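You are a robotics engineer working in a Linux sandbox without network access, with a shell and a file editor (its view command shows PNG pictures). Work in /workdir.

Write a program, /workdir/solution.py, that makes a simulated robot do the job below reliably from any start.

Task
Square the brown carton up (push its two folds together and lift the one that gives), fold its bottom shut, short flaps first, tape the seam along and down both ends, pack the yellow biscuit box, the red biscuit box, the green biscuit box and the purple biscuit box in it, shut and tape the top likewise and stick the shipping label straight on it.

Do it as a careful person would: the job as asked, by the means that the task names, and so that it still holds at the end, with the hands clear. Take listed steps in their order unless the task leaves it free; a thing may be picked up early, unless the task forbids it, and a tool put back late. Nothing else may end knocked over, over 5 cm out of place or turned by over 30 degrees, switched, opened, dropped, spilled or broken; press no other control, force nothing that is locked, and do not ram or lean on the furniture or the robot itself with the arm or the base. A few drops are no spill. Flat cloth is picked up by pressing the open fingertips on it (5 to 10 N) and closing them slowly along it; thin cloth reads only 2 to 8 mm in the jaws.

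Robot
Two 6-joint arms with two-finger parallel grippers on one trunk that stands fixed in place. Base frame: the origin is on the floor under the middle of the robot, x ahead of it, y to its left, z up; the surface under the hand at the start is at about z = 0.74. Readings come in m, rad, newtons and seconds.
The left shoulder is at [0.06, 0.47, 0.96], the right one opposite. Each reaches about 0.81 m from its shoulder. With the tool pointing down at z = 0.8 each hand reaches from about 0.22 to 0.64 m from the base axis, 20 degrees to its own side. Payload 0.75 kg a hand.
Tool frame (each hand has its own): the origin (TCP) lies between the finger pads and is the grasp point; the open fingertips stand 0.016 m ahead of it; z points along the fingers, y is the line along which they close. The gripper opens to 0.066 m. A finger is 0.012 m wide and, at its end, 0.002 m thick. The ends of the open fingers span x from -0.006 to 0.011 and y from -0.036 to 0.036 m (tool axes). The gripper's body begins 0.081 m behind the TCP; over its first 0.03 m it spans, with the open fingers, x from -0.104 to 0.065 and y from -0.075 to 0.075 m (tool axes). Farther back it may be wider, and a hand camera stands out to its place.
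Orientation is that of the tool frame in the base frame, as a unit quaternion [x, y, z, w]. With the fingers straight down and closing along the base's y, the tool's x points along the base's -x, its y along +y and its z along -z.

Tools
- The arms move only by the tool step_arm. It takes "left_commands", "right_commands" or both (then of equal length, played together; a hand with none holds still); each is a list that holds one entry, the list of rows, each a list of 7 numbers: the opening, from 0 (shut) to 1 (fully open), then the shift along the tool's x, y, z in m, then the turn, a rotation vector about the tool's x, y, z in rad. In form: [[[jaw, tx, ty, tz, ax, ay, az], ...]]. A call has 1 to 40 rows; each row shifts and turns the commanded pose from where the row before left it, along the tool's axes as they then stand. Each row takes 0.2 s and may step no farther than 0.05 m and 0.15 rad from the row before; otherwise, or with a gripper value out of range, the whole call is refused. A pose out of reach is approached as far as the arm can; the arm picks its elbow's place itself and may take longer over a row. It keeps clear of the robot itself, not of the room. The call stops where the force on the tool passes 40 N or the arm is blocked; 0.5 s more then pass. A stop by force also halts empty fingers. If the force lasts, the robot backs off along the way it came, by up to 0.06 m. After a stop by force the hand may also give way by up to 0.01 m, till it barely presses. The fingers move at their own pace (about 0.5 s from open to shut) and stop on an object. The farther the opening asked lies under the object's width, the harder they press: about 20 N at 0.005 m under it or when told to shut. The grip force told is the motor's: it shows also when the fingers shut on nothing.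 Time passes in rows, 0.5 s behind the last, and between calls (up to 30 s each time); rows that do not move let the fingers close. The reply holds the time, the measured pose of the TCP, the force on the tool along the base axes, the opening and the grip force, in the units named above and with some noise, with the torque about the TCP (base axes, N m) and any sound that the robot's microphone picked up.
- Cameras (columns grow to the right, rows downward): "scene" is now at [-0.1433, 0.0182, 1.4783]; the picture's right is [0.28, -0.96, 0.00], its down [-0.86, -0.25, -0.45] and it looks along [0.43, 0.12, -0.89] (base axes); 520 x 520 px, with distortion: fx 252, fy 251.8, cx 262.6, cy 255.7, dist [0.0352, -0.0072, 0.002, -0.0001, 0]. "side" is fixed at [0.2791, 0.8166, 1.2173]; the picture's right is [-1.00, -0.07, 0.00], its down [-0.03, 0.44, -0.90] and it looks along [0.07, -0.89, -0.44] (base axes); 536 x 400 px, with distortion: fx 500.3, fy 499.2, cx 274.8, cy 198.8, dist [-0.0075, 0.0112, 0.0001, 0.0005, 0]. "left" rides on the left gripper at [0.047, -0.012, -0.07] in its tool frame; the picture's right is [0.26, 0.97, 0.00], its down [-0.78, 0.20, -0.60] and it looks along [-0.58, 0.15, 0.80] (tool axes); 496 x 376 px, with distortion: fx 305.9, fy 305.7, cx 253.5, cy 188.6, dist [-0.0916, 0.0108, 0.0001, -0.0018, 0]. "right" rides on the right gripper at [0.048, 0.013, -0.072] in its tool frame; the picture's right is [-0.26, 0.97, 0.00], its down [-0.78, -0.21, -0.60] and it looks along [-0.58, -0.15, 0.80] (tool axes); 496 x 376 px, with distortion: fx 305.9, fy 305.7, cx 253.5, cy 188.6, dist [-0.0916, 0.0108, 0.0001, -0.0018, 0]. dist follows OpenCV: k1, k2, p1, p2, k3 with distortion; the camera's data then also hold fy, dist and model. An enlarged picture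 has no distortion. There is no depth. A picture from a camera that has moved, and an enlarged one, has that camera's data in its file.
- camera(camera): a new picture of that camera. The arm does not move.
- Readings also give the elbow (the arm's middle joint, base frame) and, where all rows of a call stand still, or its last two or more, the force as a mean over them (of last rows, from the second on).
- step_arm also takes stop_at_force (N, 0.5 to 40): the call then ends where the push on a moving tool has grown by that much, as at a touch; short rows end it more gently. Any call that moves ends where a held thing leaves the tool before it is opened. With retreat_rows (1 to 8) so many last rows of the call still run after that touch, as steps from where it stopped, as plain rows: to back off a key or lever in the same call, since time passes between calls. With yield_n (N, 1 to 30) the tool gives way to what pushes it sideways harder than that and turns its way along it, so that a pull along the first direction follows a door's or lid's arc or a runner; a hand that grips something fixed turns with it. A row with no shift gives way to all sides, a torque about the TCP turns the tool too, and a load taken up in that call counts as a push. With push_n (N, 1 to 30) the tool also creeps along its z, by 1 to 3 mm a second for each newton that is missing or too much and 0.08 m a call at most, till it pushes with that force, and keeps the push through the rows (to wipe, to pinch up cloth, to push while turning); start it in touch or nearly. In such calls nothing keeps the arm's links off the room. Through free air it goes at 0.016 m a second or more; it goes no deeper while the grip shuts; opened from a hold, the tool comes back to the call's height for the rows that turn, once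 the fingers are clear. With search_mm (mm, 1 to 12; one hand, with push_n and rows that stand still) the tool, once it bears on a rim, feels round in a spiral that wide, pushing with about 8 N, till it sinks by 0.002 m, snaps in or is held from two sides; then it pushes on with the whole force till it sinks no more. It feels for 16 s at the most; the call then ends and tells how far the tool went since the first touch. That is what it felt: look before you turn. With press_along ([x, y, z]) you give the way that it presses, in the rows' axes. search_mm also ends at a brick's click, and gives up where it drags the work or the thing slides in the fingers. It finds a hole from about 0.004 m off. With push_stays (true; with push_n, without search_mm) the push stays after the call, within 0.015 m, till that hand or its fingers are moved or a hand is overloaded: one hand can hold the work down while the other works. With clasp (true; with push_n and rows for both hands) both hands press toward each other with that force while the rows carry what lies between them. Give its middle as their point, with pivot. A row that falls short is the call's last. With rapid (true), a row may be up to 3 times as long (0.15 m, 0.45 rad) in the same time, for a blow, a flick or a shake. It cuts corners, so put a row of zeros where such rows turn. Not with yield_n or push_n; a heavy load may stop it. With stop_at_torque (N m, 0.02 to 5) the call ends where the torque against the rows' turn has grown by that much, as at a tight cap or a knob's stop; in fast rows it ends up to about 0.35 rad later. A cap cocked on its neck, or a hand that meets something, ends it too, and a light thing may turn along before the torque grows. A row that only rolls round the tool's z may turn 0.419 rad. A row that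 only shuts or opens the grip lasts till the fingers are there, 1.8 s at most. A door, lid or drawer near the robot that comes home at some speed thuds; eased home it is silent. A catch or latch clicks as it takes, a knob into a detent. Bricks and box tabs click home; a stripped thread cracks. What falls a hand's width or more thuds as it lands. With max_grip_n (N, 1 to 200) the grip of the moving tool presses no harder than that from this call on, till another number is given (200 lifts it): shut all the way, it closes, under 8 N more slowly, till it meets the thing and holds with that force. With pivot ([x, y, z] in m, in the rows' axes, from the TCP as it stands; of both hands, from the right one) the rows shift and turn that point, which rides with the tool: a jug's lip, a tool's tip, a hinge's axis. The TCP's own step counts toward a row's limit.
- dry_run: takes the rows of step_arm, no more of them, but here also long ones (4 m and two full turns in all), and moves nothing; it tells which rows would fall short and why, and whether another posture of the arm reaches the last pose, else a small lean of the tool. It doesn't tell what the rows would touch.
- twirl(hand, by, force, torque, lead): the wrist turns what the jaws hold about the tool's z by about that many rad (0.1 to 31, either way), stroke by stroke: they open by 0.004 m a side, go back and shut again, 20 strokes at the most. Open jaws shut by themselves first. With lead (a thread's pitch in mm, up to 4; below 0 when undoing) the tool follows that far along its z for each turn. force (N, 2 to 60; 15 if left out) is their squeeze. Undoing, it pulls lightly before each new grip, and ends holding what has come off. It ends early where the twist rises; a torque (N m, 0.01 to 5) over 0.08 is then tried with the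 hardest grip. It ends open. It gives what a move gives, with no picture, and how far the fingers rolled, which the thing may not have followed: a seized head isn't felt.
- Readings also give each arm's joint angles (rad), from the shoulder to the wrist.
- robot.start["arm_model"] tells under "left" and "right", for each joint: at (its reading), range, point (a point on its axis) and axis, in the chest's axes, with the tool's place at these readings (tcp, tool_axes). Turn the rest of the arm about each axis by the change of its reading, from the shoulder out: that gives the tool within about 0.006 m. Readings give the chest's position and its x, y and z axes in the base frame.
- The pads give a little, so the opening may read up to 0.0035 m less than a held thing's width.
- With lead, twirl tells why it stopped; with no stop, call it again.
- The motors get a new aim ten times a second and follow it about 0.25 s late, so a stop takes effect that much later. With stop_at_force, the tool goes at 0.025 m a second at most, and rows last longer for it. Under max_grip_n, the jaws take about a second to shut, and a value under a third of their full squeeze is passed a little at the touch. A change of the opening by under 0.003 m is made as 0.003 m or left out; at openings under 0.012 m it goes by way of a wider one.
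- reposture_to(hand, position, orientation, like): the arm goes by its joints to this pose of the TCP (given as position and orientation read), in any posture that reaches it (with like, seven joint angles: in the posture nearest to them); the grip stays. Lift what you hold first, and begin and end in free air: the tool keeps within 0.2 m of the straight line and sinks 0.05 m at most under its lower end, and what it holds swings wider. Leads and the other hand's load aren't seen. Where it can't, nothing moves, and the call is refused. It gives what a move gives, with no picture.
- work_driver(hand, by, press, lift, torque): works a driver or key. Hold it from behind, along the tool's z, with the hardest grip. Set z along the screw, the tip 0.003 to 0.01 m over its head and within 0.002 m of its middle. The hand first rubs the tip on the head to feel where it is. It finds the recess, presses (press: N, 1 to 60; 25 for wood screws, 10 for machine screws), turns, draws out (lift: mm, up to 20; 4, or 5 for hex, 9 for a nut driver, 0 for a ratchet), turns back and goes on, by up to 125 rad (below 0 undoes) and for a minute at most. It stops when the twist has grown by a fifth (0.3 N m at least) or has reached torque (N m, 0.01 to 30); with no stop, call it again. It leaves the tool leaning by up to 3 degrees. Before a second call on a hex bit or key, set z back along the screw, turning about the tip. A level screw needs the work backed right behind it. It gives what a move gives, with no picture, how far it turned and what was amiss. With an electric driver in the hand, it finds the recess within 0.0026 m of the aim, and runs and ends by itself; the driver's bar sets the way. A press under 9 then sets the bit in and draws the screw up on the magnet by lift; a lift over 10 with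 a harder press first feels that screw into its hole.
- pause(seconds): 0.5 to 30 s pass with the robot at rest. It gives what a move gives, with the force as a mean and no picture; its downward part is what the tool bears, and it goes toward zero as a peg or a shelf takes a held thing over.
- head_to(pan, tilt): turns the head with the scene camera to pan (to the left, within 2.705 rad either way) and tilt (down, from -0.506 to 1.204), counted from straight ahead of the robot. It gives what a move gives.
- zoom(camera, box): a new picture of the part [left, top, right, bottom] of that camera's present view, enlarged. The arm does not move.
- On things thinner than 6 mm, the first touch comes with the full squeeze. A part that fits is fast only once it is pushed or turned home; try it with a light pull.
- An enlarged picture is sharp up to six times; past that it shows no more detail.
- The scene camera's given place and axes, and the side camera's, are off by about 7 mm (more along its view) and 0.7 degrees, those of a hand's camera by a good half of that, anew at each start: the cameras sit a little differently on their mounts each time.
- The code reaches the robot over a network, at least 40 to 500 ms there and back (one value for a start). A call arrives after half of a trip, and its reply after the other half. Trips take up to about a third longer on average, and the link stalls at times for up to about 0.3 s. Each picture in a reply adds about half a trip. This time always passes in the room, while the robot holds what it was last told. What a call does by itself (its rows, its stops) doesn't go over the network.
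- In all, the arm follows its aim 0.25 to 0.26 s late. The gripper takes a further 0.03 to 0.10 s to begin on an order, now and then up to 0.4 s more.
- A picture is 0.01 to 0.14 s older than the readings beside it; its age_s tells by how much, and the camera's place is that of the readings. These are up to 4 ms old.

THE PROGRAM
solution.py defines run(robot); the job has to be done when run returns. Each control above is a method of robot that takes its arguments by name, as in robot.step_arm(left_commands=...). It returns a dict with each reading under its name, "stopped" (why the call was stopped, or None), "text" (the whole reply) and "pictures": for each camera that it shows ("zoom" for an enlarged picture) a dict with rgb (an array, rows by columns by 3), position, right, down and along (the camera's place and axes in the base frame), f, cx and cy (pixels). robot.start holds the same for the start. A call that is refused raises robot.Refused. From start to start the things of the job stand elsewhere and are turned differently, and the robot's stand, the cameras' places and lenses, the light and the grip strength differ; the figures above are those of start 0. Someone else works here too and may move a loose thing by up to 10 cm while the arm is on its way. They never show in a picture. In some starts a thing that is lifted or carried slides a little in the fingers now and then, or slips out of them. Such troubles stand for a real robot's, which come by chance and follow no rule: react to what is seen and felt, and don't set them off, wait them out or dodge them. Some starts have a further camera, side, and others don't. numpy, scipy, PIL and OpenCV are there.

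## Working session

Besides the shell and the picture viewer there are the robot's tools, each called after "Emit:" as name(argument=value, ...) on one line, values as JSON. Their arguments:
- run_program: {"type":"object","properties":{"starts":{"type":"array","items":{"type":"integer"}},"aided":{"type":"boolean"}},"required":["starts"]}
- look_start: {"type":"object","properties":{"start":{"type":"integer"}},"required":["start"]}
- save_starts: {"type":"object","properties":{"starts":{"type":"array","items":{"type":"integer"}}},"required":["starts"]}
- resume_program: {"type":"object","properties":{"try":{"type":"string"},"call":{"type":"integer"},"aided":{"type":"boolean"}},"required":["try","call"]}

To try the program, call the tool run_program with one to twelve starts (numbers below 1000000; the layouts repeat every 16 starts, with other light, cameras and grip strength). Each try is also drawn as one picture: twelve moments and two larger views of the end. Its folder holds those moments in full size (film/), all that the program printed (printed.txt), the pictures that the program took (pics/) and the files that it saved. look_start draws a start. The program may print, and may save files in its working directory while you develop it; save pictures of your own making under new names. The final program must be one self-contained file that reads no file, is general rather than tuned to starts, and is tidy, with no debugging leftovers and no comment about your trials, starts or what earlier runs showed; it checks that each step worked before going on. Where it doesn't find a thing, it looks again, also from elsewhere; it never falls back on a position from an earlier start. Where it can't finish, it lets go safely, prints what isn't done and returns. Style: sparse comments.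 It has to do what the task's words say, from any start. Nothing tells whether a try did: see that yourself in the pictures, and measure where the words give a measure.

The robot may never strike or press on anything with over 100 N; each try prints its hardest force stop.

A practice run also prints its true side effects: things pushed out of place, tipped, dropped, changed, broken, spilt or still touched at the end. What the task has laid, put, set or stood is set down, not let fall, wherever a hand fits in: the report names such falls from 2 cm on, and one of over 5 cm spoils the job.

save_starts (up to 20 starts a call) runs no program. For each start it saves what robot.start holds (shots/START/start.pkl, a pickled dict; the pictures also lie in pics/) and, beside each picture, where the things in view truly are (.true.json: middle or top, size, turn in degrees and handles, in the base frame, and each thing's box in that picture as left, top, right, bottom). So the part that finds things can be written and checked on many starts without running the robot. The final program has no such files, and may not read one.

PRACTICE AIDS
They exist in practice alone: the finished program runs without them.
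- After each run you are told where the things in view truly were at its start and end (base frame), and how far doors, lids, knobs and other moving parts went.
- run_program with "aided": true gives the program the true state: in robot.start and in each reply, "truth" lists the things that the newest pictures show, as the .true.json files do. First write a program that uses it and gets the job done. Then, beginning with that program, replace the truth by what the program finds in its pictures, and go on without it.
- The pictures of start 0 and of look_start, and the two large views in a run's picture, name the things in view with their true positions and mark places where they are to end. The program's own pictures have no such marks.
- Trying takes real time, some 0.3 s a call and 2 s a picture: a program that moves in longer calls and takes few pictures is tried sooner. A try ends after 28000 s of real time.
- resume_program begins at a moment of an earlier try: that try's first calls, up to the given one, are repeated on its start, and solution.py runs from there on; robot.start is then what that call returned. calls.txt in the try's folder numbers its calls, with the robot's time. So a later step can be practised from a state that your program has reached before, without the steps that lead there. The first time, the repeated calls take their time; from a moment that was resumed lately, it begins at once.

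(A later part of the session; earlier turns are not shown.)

```bash
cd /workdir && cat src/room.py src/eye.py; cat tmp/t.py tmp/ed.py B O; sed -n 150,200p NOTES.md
```

```text
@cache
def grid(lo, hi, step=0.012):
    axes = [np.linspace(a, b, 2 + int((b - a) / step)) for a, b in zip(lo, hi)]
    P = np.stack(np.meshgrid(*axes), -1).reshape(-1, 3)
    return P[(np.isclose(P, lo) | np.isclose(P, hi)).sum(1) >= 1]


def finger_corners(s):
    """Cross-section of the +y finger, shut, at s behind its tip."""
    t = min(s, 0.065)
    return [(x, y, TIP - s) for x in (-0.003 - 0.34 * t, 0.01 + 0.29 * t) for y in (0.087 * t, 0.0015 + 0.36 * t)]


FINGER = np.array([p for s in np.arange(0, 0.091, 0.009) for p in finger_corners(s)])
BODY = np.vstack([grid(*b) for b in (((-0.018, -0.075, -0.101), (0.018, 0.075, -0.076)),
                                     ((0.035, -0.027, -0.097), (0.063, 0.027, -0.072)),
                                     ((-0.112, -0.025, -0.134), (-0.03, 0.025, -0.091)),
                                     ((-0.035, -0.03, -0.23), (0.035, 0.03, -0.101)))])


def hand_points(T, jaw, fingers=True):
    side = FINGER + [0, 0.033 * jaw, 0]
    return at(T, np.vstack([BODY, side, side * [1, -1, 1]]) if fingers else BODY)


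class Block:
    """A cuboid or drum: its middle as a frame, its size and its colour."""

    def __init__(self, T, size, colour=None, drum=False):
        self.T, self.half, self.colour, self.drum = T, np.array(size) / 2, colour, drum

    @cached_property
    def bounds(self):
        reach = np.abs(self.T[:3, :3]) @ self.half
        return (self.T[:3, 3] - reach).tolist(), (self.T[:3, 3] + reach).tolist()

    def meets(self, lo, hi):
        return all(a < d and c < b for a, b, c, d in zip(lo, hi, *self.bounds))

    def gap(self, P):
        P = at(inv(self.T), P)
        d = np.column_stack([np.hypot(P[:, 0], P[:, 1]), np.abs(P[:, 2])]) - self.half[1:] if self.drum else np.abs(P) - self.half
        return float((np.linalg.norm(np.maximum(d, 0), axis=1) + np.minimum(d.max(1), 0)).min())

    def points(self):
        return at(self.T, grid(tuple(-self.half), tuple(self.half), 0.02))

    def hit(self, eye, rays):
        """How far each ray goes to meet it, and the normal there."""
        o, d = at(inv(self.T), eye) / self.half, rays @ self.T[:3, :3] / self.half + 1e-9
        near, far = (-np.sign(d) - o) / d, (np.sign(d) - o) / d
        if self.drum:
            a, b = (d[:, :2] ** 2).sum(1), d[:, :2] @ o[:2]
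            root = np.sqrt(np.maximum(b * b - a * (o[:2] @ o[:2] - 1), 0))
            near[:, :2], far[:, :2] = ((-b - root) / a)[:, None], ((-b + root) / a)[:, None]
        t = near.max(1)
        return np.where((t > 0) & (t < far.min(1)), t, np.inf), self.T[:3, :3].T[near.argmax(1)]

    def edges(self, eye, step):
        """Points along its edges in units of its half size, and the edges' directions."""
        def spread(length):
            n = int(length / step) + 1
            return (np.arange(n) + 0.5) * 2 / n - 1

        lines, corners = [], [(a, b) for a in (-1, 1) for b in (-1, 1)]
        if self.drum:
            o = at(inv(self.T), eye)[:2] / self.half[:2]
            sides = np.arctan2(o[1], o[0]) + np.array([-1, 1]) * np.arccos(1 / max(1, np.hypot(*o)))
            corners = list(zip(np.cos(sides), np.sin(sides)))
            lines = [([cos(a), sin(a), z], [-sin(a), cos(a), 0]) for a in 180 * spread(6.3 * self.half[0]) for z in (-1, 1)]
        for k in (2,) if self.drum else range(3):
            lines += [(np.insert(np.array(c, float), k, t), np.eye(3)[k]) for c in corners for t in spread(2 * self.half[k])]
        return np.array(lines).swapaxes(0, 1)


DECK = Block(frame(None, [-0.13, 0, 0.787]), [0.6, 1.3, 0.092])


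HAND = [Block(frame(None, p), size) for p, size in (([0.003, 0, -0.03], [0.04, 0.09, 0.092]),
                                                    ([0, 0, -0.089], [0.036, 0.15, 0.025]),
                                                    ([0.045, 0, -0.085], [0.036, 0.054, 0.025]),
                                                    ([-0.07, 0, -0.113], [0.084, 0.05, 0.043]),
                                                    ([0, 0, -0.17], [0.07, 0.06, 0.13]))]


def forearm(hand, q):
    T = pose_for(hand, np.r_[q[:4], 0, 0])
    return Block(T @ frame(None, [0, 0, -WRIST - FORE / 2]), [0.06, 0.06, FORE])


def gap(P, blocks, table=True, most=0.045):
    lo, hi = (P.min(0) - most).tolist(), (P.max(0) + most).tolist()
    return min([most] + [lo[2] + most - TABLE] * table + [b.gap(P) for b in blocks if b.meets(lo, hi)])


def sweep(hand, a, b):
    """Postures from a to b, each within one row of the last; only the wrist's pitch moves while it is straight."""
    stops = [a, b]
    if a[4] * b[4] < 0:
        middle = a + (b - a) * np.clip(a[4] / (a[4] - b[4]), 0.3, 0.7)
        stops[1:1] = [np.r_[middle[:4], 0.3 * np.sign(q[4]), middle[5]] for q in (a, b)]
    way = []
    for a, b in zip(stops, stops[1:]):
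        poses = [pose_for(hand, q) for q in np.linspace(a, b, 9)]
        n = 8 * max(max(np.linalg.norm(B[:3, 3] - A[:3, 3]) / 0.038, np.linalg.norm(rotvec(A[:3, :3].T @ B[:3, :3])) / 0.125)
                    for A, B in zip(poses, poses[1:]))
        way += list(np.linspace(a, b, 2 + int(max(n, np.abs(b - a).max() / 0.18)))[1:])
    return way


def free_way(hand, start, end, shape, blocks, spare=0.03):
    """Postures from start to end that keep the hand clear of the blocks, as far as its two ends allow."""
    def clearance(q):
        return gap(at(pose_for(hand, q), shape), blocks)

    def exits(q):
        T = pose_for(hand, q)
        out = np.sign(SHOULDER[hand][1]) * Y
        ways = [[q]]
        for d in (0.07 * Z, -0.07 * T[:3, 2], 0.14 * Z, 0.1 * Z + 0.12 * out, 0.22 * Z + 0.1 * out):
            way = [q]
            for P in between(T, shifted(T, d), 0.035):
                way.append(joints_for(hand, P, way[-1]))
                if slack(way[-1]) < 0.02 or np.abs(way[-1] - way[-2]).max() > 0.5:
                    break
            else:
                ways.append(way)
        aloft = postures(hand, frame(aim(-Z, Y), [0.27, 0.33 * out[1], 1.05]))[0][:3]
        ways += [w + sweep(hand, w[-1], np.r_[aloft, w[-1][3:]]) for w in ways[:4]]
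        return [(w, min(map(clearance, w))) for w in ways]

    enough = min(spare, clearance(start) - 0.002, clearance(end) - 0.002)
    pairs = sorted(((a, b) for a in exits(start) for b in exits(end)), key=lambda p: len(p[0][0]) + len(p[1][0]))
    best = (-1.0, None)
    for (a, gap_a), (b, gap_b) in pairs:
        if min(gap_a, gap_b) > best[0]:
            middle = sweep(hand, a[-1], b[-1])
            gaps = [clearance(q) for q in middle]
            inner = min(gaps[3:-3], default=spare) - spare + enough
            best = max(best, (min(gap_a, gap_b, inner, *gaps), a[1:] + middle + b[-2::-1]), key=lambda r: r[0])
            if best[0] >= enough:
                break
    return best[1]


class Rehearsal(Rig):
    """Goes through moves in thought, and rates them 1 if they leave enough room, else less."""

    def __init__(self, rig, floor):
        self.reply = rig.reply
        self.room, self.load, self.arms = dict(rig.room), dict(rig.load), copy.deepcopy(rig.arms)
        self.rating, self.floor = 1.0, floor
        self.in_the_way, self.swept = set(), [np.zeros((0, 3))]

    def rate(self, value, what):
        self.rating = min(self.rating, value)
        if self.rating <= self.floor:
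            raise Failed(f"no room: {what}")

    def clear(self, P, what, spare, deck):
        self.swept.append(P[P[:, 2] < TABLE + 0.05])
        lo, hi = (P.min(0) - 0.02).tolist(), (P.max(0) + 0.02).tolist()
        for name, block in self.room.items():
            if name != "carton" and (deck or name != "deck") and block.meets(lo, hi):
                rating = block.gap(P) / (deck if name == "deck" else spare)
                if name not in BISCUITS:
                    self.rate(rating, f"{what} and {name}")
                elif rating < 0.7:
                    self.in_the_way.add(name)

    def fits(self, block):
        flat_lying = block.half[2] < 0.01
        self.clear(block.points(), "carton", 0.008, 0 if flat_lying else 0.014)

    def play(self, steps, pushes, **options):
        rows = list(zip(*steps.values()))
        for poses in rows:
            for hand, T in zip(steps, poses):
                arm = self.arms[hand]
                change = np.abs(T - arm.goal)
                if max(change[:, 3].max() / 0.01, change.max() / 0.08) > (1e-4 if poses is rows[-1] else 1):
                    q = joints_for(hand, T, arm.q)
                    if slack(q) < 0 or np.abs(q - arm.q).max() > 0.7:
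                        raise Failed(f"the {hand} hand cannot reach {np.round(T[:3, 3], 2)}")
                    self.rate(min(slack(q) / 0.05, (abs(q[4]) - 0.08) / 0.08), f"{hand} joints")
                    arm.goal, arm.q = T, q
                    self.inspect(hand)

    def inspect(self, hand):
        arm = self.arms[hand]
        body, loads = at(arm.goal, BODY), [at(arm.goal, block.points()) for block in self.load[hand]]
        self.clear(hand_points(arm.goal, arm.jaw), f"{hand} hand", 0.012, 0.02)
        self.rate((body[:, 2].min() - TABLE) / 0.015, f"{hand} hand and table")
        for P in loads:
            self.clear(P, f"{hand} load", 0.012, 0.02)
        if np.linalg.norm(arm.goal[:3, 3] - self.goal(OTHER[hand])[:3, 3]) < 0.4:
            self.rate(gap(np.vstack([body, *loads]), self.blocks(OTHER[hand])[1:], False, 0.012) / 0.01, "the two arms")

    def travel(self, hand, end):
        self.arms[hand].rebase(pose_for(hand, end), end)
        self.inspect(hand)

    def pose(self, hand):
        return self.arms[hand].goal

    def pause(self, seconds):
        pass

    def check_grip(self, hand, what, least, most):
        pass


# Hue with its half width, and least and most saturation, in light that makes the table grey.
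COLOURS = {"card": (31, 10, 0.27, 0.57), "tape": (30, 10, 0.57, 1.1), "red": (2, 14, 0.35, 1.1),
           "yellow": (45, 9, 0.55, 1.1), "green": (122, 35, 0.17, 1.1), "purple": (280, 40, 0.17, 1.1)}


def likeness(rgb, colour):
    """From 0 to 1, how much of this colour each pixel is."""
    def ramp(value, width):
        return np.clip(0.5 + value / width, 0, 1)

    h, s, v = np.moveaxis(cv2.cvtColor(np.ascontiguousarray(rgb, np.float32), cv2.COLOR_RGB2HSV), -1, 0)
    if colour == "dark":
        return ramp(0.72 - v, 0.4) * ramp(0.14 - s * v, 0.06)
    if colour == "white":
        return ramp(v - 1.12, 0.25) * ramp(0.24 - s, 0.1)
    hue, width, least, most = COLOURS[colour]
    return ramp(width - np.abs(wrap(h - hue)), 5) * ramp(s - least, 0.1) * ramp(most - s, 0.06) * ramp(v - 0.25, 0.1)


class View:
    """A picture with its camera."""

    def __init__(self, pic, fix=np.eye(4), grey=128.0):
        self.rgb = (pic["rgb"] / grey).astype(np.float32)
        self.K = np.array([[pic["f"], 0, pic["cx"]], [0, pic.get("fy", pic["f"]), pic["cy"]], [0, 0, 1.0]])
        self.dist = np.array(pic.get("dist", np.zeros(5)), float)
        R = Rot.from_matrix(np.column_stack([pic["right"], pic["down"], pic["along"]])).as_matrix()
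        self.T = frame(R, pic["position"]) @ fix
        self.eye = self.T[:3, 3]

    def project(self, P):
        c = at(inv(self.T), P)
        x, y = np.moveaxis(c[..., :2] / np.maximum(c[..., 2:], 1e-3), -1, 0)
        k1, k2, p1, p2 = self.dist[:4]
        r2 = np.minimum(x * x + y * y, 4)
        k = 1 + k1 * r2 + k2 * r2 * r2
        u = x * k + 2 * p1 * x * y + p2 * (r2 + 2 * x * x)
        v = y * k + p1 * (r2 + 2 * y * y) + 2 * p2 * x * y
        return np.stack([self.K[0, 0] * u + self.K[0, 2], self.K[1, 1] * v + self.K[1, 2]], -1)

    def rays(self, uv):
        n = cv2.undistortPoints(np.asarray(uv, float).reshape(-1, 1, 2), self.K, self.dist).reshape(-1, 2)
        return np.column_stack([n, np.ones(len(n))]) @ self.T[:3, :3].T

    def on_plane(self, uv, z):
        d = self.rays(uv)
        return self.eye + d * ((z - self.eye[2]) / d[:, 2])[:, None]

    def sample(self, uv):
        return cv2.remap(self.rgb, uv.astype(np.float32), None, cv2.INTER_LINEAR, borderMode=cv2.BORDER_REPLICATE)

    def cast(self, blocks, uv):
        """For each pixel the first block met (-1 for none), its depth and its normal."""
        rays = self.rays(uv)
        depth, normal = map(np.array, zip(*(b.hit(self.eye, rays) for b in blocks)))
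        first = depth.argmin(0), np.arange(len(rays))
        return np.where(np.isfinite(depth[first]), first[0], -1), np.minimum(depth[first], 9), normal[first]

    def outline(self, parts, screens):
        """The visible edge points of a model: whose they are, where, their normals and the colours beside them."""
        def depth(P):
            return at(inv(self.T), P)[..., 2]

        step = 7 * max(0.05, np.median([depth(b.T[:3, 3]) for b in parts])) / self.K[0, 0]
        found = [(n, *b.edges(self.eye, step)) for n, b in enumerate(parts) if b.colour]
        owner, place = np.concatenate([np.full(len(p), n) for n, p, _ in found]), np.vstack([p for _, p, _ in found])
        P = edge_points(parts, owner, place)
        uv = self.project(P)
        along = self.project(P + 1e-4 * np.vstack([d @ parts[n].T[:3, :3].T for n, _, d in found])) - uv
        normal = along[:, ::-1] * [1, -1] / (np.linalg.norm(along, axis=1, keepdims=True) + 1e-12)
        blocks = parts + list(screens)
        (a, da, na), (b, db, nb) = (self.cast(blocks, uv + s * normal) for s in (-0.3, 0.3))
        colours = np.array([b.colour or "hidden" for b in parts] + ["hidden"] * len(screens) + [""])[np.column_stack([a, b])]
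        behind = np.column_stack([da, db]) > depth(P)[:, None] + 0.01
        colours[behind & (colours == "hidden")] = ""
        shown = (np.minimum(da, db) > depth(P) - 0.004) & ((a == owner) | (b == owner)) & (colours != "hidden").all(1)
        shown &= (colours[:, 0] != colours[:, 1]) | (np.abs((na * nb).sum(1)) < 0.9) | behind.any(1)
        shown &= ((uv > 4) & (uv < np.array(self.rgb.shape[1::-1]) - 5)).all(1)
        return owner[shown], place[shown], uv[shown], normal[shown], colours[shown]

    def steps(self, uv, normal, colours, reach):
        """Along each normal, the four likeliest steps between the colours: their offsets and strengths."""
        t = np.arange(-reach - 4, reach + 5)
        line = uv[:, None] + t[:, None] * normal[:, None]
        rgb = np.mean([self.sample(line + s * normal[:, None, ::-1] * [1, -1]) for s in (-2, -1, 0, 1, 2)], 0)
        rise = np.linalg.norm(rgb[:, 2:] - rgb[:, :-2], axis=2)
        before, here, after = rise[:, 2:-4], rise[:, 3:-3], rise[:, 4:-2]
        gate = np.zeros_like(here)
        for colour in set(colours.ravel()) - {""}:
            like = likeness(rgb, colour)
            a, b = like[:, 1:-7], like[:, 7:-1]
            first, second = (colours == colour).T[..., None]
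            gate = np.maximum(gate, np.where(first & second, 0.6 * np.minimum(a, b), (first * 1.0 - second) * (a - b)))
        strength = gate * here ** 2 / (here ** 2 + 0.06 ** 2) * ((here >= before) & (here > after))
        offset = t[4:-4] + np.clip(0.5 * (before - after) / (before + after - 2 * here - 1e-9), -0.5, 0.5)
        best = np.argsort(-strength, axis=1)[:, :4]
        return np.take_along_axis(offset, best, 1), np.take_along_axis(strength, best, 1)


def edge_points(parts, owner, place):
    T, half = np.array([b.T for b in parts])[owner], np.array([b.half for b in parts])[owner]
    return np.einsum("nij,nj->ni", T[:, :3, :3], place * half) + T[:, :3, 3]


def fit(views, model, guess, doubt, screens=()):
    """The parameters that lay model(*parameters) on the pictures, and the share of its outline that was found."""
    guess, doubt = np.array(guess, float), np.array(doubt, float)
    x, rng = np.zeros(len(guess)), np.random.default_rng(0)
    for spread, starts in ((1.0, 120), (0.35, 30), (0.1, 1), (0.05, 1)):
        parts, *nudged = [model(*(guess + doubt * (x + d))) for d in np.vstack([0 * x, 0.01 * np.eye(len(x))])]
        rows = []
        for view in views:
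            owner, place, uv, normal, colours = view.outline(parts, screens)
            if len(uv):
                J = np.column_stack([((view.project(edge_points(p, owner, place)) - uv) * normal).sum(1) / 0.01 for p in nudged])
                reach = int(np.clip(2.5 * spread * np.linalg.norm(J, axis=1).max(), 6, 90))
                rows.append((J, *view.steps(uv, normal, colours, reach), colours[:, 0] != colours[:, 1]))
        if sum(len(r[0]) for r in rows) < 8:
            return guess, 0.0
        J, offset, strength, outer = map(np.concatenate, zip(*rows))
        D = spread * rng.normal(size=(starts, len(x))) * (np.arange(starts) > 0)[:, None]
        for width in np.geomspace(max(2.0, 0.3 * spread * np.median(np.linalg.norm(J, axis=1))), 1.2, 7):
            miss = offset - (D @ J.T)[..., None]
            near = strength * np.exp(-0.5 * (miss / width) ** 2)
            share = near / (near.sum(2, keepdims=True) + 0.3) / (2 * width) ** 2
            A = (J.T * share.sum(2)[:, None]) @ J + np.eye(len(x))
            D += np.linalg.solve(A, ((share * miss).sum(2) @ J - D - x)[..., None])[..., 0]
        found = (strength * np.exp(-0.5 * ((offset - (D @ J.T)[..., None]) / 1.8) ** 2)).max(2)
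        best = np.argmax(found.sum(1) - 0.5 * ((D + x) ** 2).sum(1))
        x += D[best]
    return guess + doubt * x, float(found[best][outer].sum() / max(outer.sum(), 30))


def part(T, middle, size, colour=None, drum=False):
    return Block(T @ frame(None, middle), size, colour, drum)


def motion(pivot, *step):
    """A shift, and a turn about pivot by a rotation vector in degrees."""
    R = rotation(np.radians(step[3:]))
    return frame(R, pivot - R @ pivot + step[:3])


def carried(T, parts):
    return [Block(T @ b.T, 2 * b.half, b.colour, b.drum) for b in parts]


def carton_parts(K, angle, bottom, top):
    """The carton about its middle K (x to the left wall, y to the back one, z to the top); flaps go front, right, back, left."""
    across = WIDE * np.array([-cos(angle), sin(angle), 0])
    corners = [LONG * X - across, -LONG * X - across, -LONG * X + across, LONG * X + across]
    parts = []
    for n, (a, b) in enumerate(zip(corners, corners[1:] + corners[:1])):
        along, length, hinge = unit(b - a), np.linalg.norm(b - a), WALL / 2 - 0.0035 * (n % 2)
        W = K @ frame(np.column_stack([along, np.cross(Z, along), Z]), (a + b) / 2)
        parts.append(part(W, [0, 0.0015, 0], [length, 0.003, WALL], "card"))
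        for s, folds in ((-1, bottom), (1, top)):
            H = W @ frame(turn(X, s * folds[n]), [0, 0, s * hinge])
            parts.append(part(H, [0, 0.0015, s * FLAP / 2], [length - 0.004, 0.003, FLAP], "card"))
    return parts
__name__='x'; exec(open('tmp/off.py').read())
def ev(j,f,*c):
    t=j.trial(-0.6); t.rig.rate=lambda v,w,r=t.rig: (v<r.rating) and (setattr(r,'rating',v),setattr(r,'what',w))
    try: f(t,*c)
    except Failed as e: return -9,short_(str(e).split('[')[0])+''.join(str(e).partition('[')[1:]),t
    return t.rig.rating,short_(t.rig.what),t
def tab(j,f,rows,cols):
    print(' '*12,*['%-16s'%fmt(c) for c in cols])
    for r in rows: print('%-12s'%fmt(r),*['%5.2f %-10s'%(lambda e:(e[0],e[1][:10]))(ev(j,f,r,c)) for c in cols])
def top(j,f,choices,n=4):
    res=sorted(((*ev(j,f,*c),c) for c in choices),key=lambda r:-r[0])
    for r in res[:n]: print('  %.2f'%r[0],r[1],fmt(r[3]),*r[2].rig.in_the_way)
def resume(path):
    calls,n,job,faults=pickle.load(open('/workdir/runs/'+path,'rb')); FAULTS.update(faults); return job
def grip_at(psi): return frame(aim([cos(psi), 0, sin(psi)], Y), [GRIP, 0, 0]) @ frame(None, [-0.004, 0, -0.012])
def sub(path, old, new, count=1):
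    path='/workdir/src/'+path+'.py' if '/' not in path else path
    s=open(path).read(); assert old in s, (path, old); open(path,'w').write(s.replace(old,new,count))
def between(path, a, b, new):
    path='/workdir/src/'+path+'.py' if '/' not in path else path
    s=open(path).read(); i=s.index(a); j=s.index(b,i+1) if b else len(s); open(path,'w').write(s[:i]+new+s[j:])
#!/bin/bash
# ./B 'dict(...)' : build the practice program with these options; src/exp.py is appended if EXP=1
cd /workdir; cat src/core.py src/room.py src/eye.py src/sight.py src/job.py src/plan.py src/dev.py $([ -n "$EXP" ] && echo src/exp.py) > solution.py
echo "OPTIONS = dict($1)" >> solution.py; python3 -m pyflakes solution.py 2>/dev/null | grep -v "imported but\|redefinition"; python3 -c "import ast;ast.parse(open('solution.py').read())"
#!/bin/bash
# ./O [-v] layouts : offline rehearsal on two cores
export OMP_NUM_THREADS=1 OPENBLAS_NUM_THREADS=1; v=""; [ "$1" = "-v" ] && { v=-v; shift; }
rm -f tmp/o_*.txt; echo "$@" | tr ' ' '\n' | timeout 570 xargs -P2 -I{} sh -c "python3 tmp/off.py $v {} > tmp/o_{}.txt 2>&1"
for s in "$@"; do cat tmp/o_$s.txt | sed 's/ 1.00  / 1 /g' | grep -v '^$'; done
```

```bash
cd /workdir && cat runs/082_start7/log.txt | cut -c1-200; cat tmp/off.py
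```

```text
## step 0 finding the things try 0 call 0 t=0 real=0
  12 see gun [0.434 -0.378 -1.01] 0.71 err [3 -0] -0
  14 see feeder [0.491 0.141 23.1] 0.60 true [0.49, 0.141, 0.815] -67.0 0
  24 see carton [0.327 -0.0112 -6.67] 0.79 ?
  26 see board [0.65 -0.197 -7.96] 0.51 
  102 see gun [0.434 -0.378 -1] 0.71 err [3 -0] -0
  103 see feeder [0.491 0.141 23.1] 0.60 true [0.49, 0.141, 0.815] -67.0 0
  108 see carton [0.327 -0.0112 -6.67] 0.79 ?
  110 see board [0.65 -0.197 -7.97] 0.51 
  align left 11 0.54 [5.17 -1.53 3.48] [-0.225 -0.459 -0.814 0.461 -1.14 -0.123 0.275 0.0567 0.184 -0.858 -0.199 0.6 -0.0943 -0.216 -0.184 -1.5 -1.04 -0.0902]
  align left 11 0.473 [5.17 -1.53 3.48] [-0.185 -0.386 -0.808 0.395 -1.27 -0.133 0.299 0.123 0.188 -0.857 -0.209 0.616 -0.0931 -0.239 -0.185 -1.5 -1.07 -0.092]
  align right 9 0.69 [2.55 -1.21 -4.65] [-0.345 0.314 0.38 -0.524 -0.491 0.483 1.22 0.195 -0.0423 -1.84 -0.385 -2.14 -0.297 0.496 0.14 -0.171 -0.442 -0.218]
  align right 9 0.512 [2.55 -1.21 -4.65] [-0.507 0.325 0.158 -0.49 -0.546 0.47 1.18 0.202 -0.0682 -1.84 -0.382 -2.19 -0.383 0.38 0.0856 -0.268 -0.401 -0.222]
## step 1 squaring the carton try 0 call 111 t=163 real=119
  116 see carton [0.327 -0.0113 -6.67] 0.79 ?
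  rated rehearse 0.88 [(0.335 -0.011 0)]
  130 see carton [0.335 -0.00939 -1.37] 0.78 ?
  147 push 0.026 [0.0002 0.0007]: lag [-6 -22 6] [-2 28 10] o 0.0 65.9 0.338 -0.013 -1 th2 tilt4 z0.759 
  149 20: lag [-8 -14 2] [-7 20 5] o 0.0 65.9 0.341 -0.015 -1 th2 tilt7 z0.767 
!! 151 step_arm stopped in row 7 (left hand): the force on the tool passed its limit at 43 N (the readings are from  
!! TROUBLE 151 stopped in row 7 (left hand): the force on the tool passed its limit at 43 N (the readings are from after the  ['square_up', 'open_up', 'square']
## step 1 squaring the carton try 1 call 159 t=285 real=185
  164 see carton [0.341 -0.0132 -2.02] 0.75 ?
  rated rehearse 0.88 [(0.335 -0.013 0)]
  rated square 0.54 [(0.341 -0.013 -2) 0.09 -0.025 0]
  181 push 0.026 [0.0004 0.0011]: lag [-9 -21 6] [-5 28 8] o 0.0 65.9 0.347 -0.018 -2 th12 
  183 20: lag [-12 -13 2] [-5 16 4] o 0.0 65.9 0.349 -0.020 -2 th19 
  185 (30, 45): lag [-15 -18 2] [-2 10 3] o 0.0 65.9 0.350 -0.033 -3 th41 
  187 (60, 75): lag [-7 -10 6] [-3 7 -2] o 0.0 65.9 0.343 -0.085 -1 th84 tilt5 z0.819 
  189 (82, 88): lag [-7 -12 10] [-5 -4 -12] o 0.0 65.9 0.344 -0.097 0 th100 tilt9 z0.826 
  191 (95, 102): lag [-2 -5 8] [-2 0 -6] o 0.0 65.5 0.343 -0.112 2 th108 
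  193 (108, 113): lag [-1 -2 4] [-1 3 -1] o 0.0 65.5 0.344 -0.118 2 th121 
  195 away: lag [1 -1 -1] [-1 2 -0] o 0.0 65.5 0.344 -0.118 2 th121 
  197 over: lag [1 -2 -1] [-3 2 -4] o 0.0 65.5 0.347 -0.107 1 th135 
  203 see carton [0.347 -0.109 1.28 91.8] 0.72 ?
## step 2 standing it bottom up try 0 call 203 t=374 real=260
  204 see confirm yellow [0.00119 -0.00478 -0.22] 0.61 76 
  206 see confirm green [0 0 0] 0.00 0 
  208 see carton [0.347 -0.109 1.27 91.9] 0.72 ?
  rated stand 0.78 [(0.290 0.005 0) 35]
  217 pinched: lag [-2 0 -1] [-1 -1 -1] o 2.3 2.3 0.355 -0.107 1 th90 
  225 see carton [0.291 0.0174 1.23 91.8 0.426 0.161 -2.02 0.67] 0.79 ?
## step 3 folding the bottom try 0 call 225 t=418 real=285
  230 see carton [0.291 0.0174 1.25 91.8 0.771 0.164 -2.22 0.643] 0.79 ?
  239 short over: lag [-3 7 -9] [-1 -7 -8] o 0.0 0.0 0.286 0.017 1 th88 fb-6 lb142 rb142
  246 see carton [0.286 0.0137 0.729 91.9 2.18 79.7 -5.07 81.7] 0.81 ?
  rated rehearse 1.00 [(0.320 -0.030 24)]
  256 pinched: lag [-2 1 0] [-1 -2 -0] o 2.3 2.3 0.287 0.014 0 th89 lb86 rb85
  259 slid: lag [-1 0 0] [1 -2 -0] o 2.3 2.3 0.350 -0.025 19 th88 lb86 rb85
  261 bent: lag [-2 1 -8] [-6 -2 -9] o 4.3 4.7 0.352 -0.026 19 th88 bb73 fb73 rb91
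  270 see carton [0.317 -0.0307 23.4 90.6 40.1 83.8 39.1 88.5] 0.80 ?
## step 4 taping the bottom try 0 call 270 t=587 real=369
  271 see confirm yellow [0.00101 -0.00506 0.518] 0.47 67 
  275 see carton [0.317 -0.0307 23.3 90.5 40.2 84.5 40.3 89.4] 0.80 ?
  276 see gun [0.434 -0.378 -0.995] 0.70 err [3 -0] 0
  285 pressed: lag [-3 1 -4] [4 -2 1] o 42.9 26.5 0.319 -0.031 23 th90 
  287 see carton [0.318 -0.0303 23 89.7 90.1 90.2 86.7 90] 0.72 0.319 -0.031 23 th90 
  298 hanging: lag [-2 1 -4] [4 3 3] o 42.9 21.8 0.319 -0.031 23 th90  roller [-25 -442 -44] lean 14
  300 swung: lag [-2 1 -4] [4 5 6] o 42.9 21.8 0.319 -0.031 23 th90  roller [-107 -392 -9] lean 1
  302 held 0.57 err [2 -2 -1] psi 37
  304 held 0.64 err [-1 -1 -2] psi 37
  306 poised (-0.04, 0.045, -10): lag [-2 1 -4] [2 -0 1] o 42.9 21.8 0.319 -0.031 23 th90  roller [-2 -39 45] lean -10
  308 (-0.025, 0.016, -8): lag [-2 1 -4] [1 1 3] o 42.9 21.8 0.319 -0.031 23 th90  roller [-2 -23 14] lean -9
   310 heard: rip
  310 (-0.025, 0.012, -8): lag [-2 1 -4] [1 1 -1] o 42.9 21.8 0.319 -0.031 23 th90 lb92 rb92 roller [0 -24 14] lean -8
   312 heard: rip
  312 (-0.085, 0.012, -8): lag [-2 0 -4] [2 0 -1] o 42.9 21.8 0.319 -0.031 23 th90 bb91 fb91 lb93 rb93 roller [-3 -81 14] lean -9
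  314 (-0.085, 0.03, -10): lag [-2 1 -4] [-3 1 3] o 42.9 21.8 0.319 -0.031 23 th90 bb91 fb91 lb93 rb93 roller [0 -87 28] lean -10
   316 heard: snap
  316 (-0.15, 0.09, -20): lag [-2 1 -4] [-3 3 1] o 42.9 21.8 0.319 -0.031 23 th90 bb91 fb91 lb93 rb93 roller [0 -154 90] lean -20
  rated pin_and_strip -0.60 None
!! TROUBLE 317 the hands have no room for it ['tape', 'choose']
  324 swung back: lag [4 -5 -3] [1 -0 10] o 42.9 21.8 0.318 -0.031 23 th90  roller [43 -480 -43] lean 18
  326 nose: lag [4 -5 -4] [-2 -6 -2] o 42.9 21.8 0.318 -0.031 23 th90  roller [51 -479 -137] lean 20
  328 half: lag [4 -6 -4] [-4 -1 -0] o 42.9 21.8 0.318 -0.031 23 th90  roller [44 -480 -134] lean 31
  330 laid: lag [4 -6 -4] [-2 -4 -0] o 42.9 21.8 0.318 -0.031 23 th90 
## step 4 taping the bottom try 1 call 334 t=695 real=445
  335 see confirm yellow [0.000991 -0.00502 0.393] 0.49 67 
  339 see carton [0.318 -0.0307 22.8 90.1 88.9 90.2 84 90] 0.73 ?
  340 see gun [0.427 -0.38 -6.87] 0.70 err [2 -0] 0
  350 pressed: lag [2 2 -4] [-1 -0 -4] o 42.9 52.6 0.319 -0.031 23 th90 
  352 see carton [0.318 -0.0303 22.9 89.7 90 90.3 92.3 90] 0.73 0.319 -0.031 23 th90 
  363 hanging: lag [3 3 -4] [2 3 -1] o 42.9 21.8 0.319 -0.031 23 th90  roller [-39 -448 -40] lean 17
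  365 swung: lag [3 4 -4] [3 6 1] o 42.9 21.8 0.319 -0.031 23 th90  roller [-100 -396 -3] lean 1
  367 held 0.56 err [2 -3 -2] psi 36
  369 held 0.63 err [1 0 -2] psi 37
  372 poised (-0.04, 0.045, -10): lag [3 4 -4] [-1 1 1] o 42.9 21.8 0.319 -0.031 23 th90  roller [-1 -42 46] lean -10
  374 (-0.025, 0.016, -8): lag [3 4 -4] [-3 2 -1] o 42.9 21.8 0.319 -0.031 23 th90  roller [5 -29 19] lean -8
   376 heard: rip
  376 (-0.025, 0.012, -8): lag [3 4 -4] [-2 2 -1] o 42.9 21.8 0.319 -0.031 23 th90  roller [2 -29 14] lean -8
   378 heard: rip
  378 (-0.085, 0.012, -8): lag [3 4 -4] [1 -2 -1] o 42.9 21.8 0.319 -0.031 23 th90  roller [-1 -81 14] lean -9
  380 (-0.085, 0.03, -10): lag [3 4 -4] [-3 1 4] o 42.9 21.8 0.319 -0.031 23 th90  roller [-1 -90 28] lean -9
   382 heard: snap
  382 (-0.15, 0.09, -20): lag [3 4 -4] [-1 1 -1] o 42.9 21.8 0.319 -0.031 23 th90  roller [3 -153 93] lean -20
  rated pin_and_strip -0.60 None
!! TROUBLE 383 the hands have no room for it ['tape', 'choose']
  390 swung back: lag [8 -17 -3] [-1 -1 5] o 42.9 21.8 0.318 -0.031 23 th90  roller [44 -480 -38] lean 18
  392 nose: lag [8 -17 -4] [-3 -5 -4] o 42.9 21.8 0.318 -0.031 23 th90  roller [48 -479 -139] lean 19
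  394 half: lag [8 -18 -4] [-4 -2 -4] o 42.9 21.8 0.318 -0.031 23 th90  roller [41 -479 -134] lean 30
  396 laid: lag [8 -18 -4] [-5 -3 -1] o 42.9 21.8 0.318 -0.031 23 th90 
## step 4 taping the bottom try 2 call 400 t=808 real=526
!! CRASH SystemError('stop') [('carry_out', 1985), ('job_note', 2095)]
# think the whole job through on the layouts: python3 tmp/off.py [-v] 0 1 2
exec(open('tmp/ld.py').read()); exec(open('tmp/lays.py').read())
import time,os
Rig.enter=_enter
V='-v' in sys.argv
def short_(w): return w.replace('left','L').replace('right','R').replace(' hand','').replace(' and ','/').replace('the ','').replace(' cannot','!').replace('gun ','').replace(' ','')[:14]
_rate=Rehearsal.rate
def rate(s,v,what):
    if v<s.rating: s.what=what
    _rate(s,v,what)
Rehearsal.rate=rate; Rehearsal.what=''
def fmt(c):
    if isinstance(c,np.ndarray) and c.shape==(4,4): return '(%.3f %.3f %.0f)'%tuple(place_of(c))
    if isinstance(c,(tuple,list)): return '['+' '.join(map(fmt,c))+']'
    return '%.3g'%c if isinstance(c,float) else str(c)
def setup(s):
    L=layout(s); _,rig=fake(); rig.room=room_of(L)
    for n in BISCUITS: rig.room[n].colour=n
    for h in HANDS: rig.arms[h].rebase(PARK[h],postures(h,PARK[h])[0])
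    class S: seen={'gun':[],**{n:[rig.room[n]] for n in BISCUITS}}; last={'gun':[*at(L['gun'],ROLL)[:2],yaw_of(L['gun'])],'feeder':place_of(rig.room['label'].T),**{n:np.array([*place_of(rig.room[n].T),0]) for n in BISCUITS}}
    j=Job(rig,S); j.C=L['flat']; j.G=L['gun']; j=j.trial(-0.6); j.rig.rate=lambda v,w,r=j.rig: (v<r.rating) and (setattr(r,'rating',v),setattr(r,'what',w))
    return j
def note(self,*w):
    if self is TOP[0] and (w[0].startswith(('rated','aside','packing'))) and V: print('    ',*map(fmt,w))
    elif self is TOP[0] and w[0]=='aside': print('aside',w[1],end=' ')
Moves.note=note; TOP=[None]
from collections import Counter as Cnt
WHY=Cnt(); _fi=Failed.__init__
def fi(self,m):
    _fi(self,m); f=sys._getframe(1); names=[]
    while f: names.append(f.f_code.co_name); f=f.f_back
    mv=[n for n in names if n in vars(Moves) and n not in ('both','enter_both','roll','poise','choose','perform','park','jaws')]
    if 'for it' not in m: WHY[(mv or ['-'])[0]+':'+short_(m.replace('no room: ','').split('[')[0].split(' its')[0])]+=1
Failed.__init__=fi
if __name__=='__main__':
  for s in [int(a) for a in sys.argv[1:] if a.isdigit()]:
    j=TOP[0]=setup(s); work=list(WORK.items())[1:]; print('==',s,end='\n' if V else ' ')
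    for n,(name,step) in enumerate(work):
        if n>=int(os.environ.get('TO',99)): break
        t0=time.time(); j.rig.rating=1; j.rig.what=''; j.rig.in_the_way=set(); WHY.clear()
        try:
            if n==0 and 'TO' not in os.environ: j.make_room(*[w[1] for w in work[:6]])
            step(j)
        except Failed as e: print(name,'FAILED',e,WHY.most_common(6)); break
        if V and j.rig.rating<0.7: print('    why',WHY.most_common(5))
        print(f'{step.__name__} {j.rig.rating:.2f}',short_(j.rig.what),*j.rig.in_the_way,f'{time.time()-t0:.0f}s',end='\n' if V else ' | ',flush=True)
    print()
```

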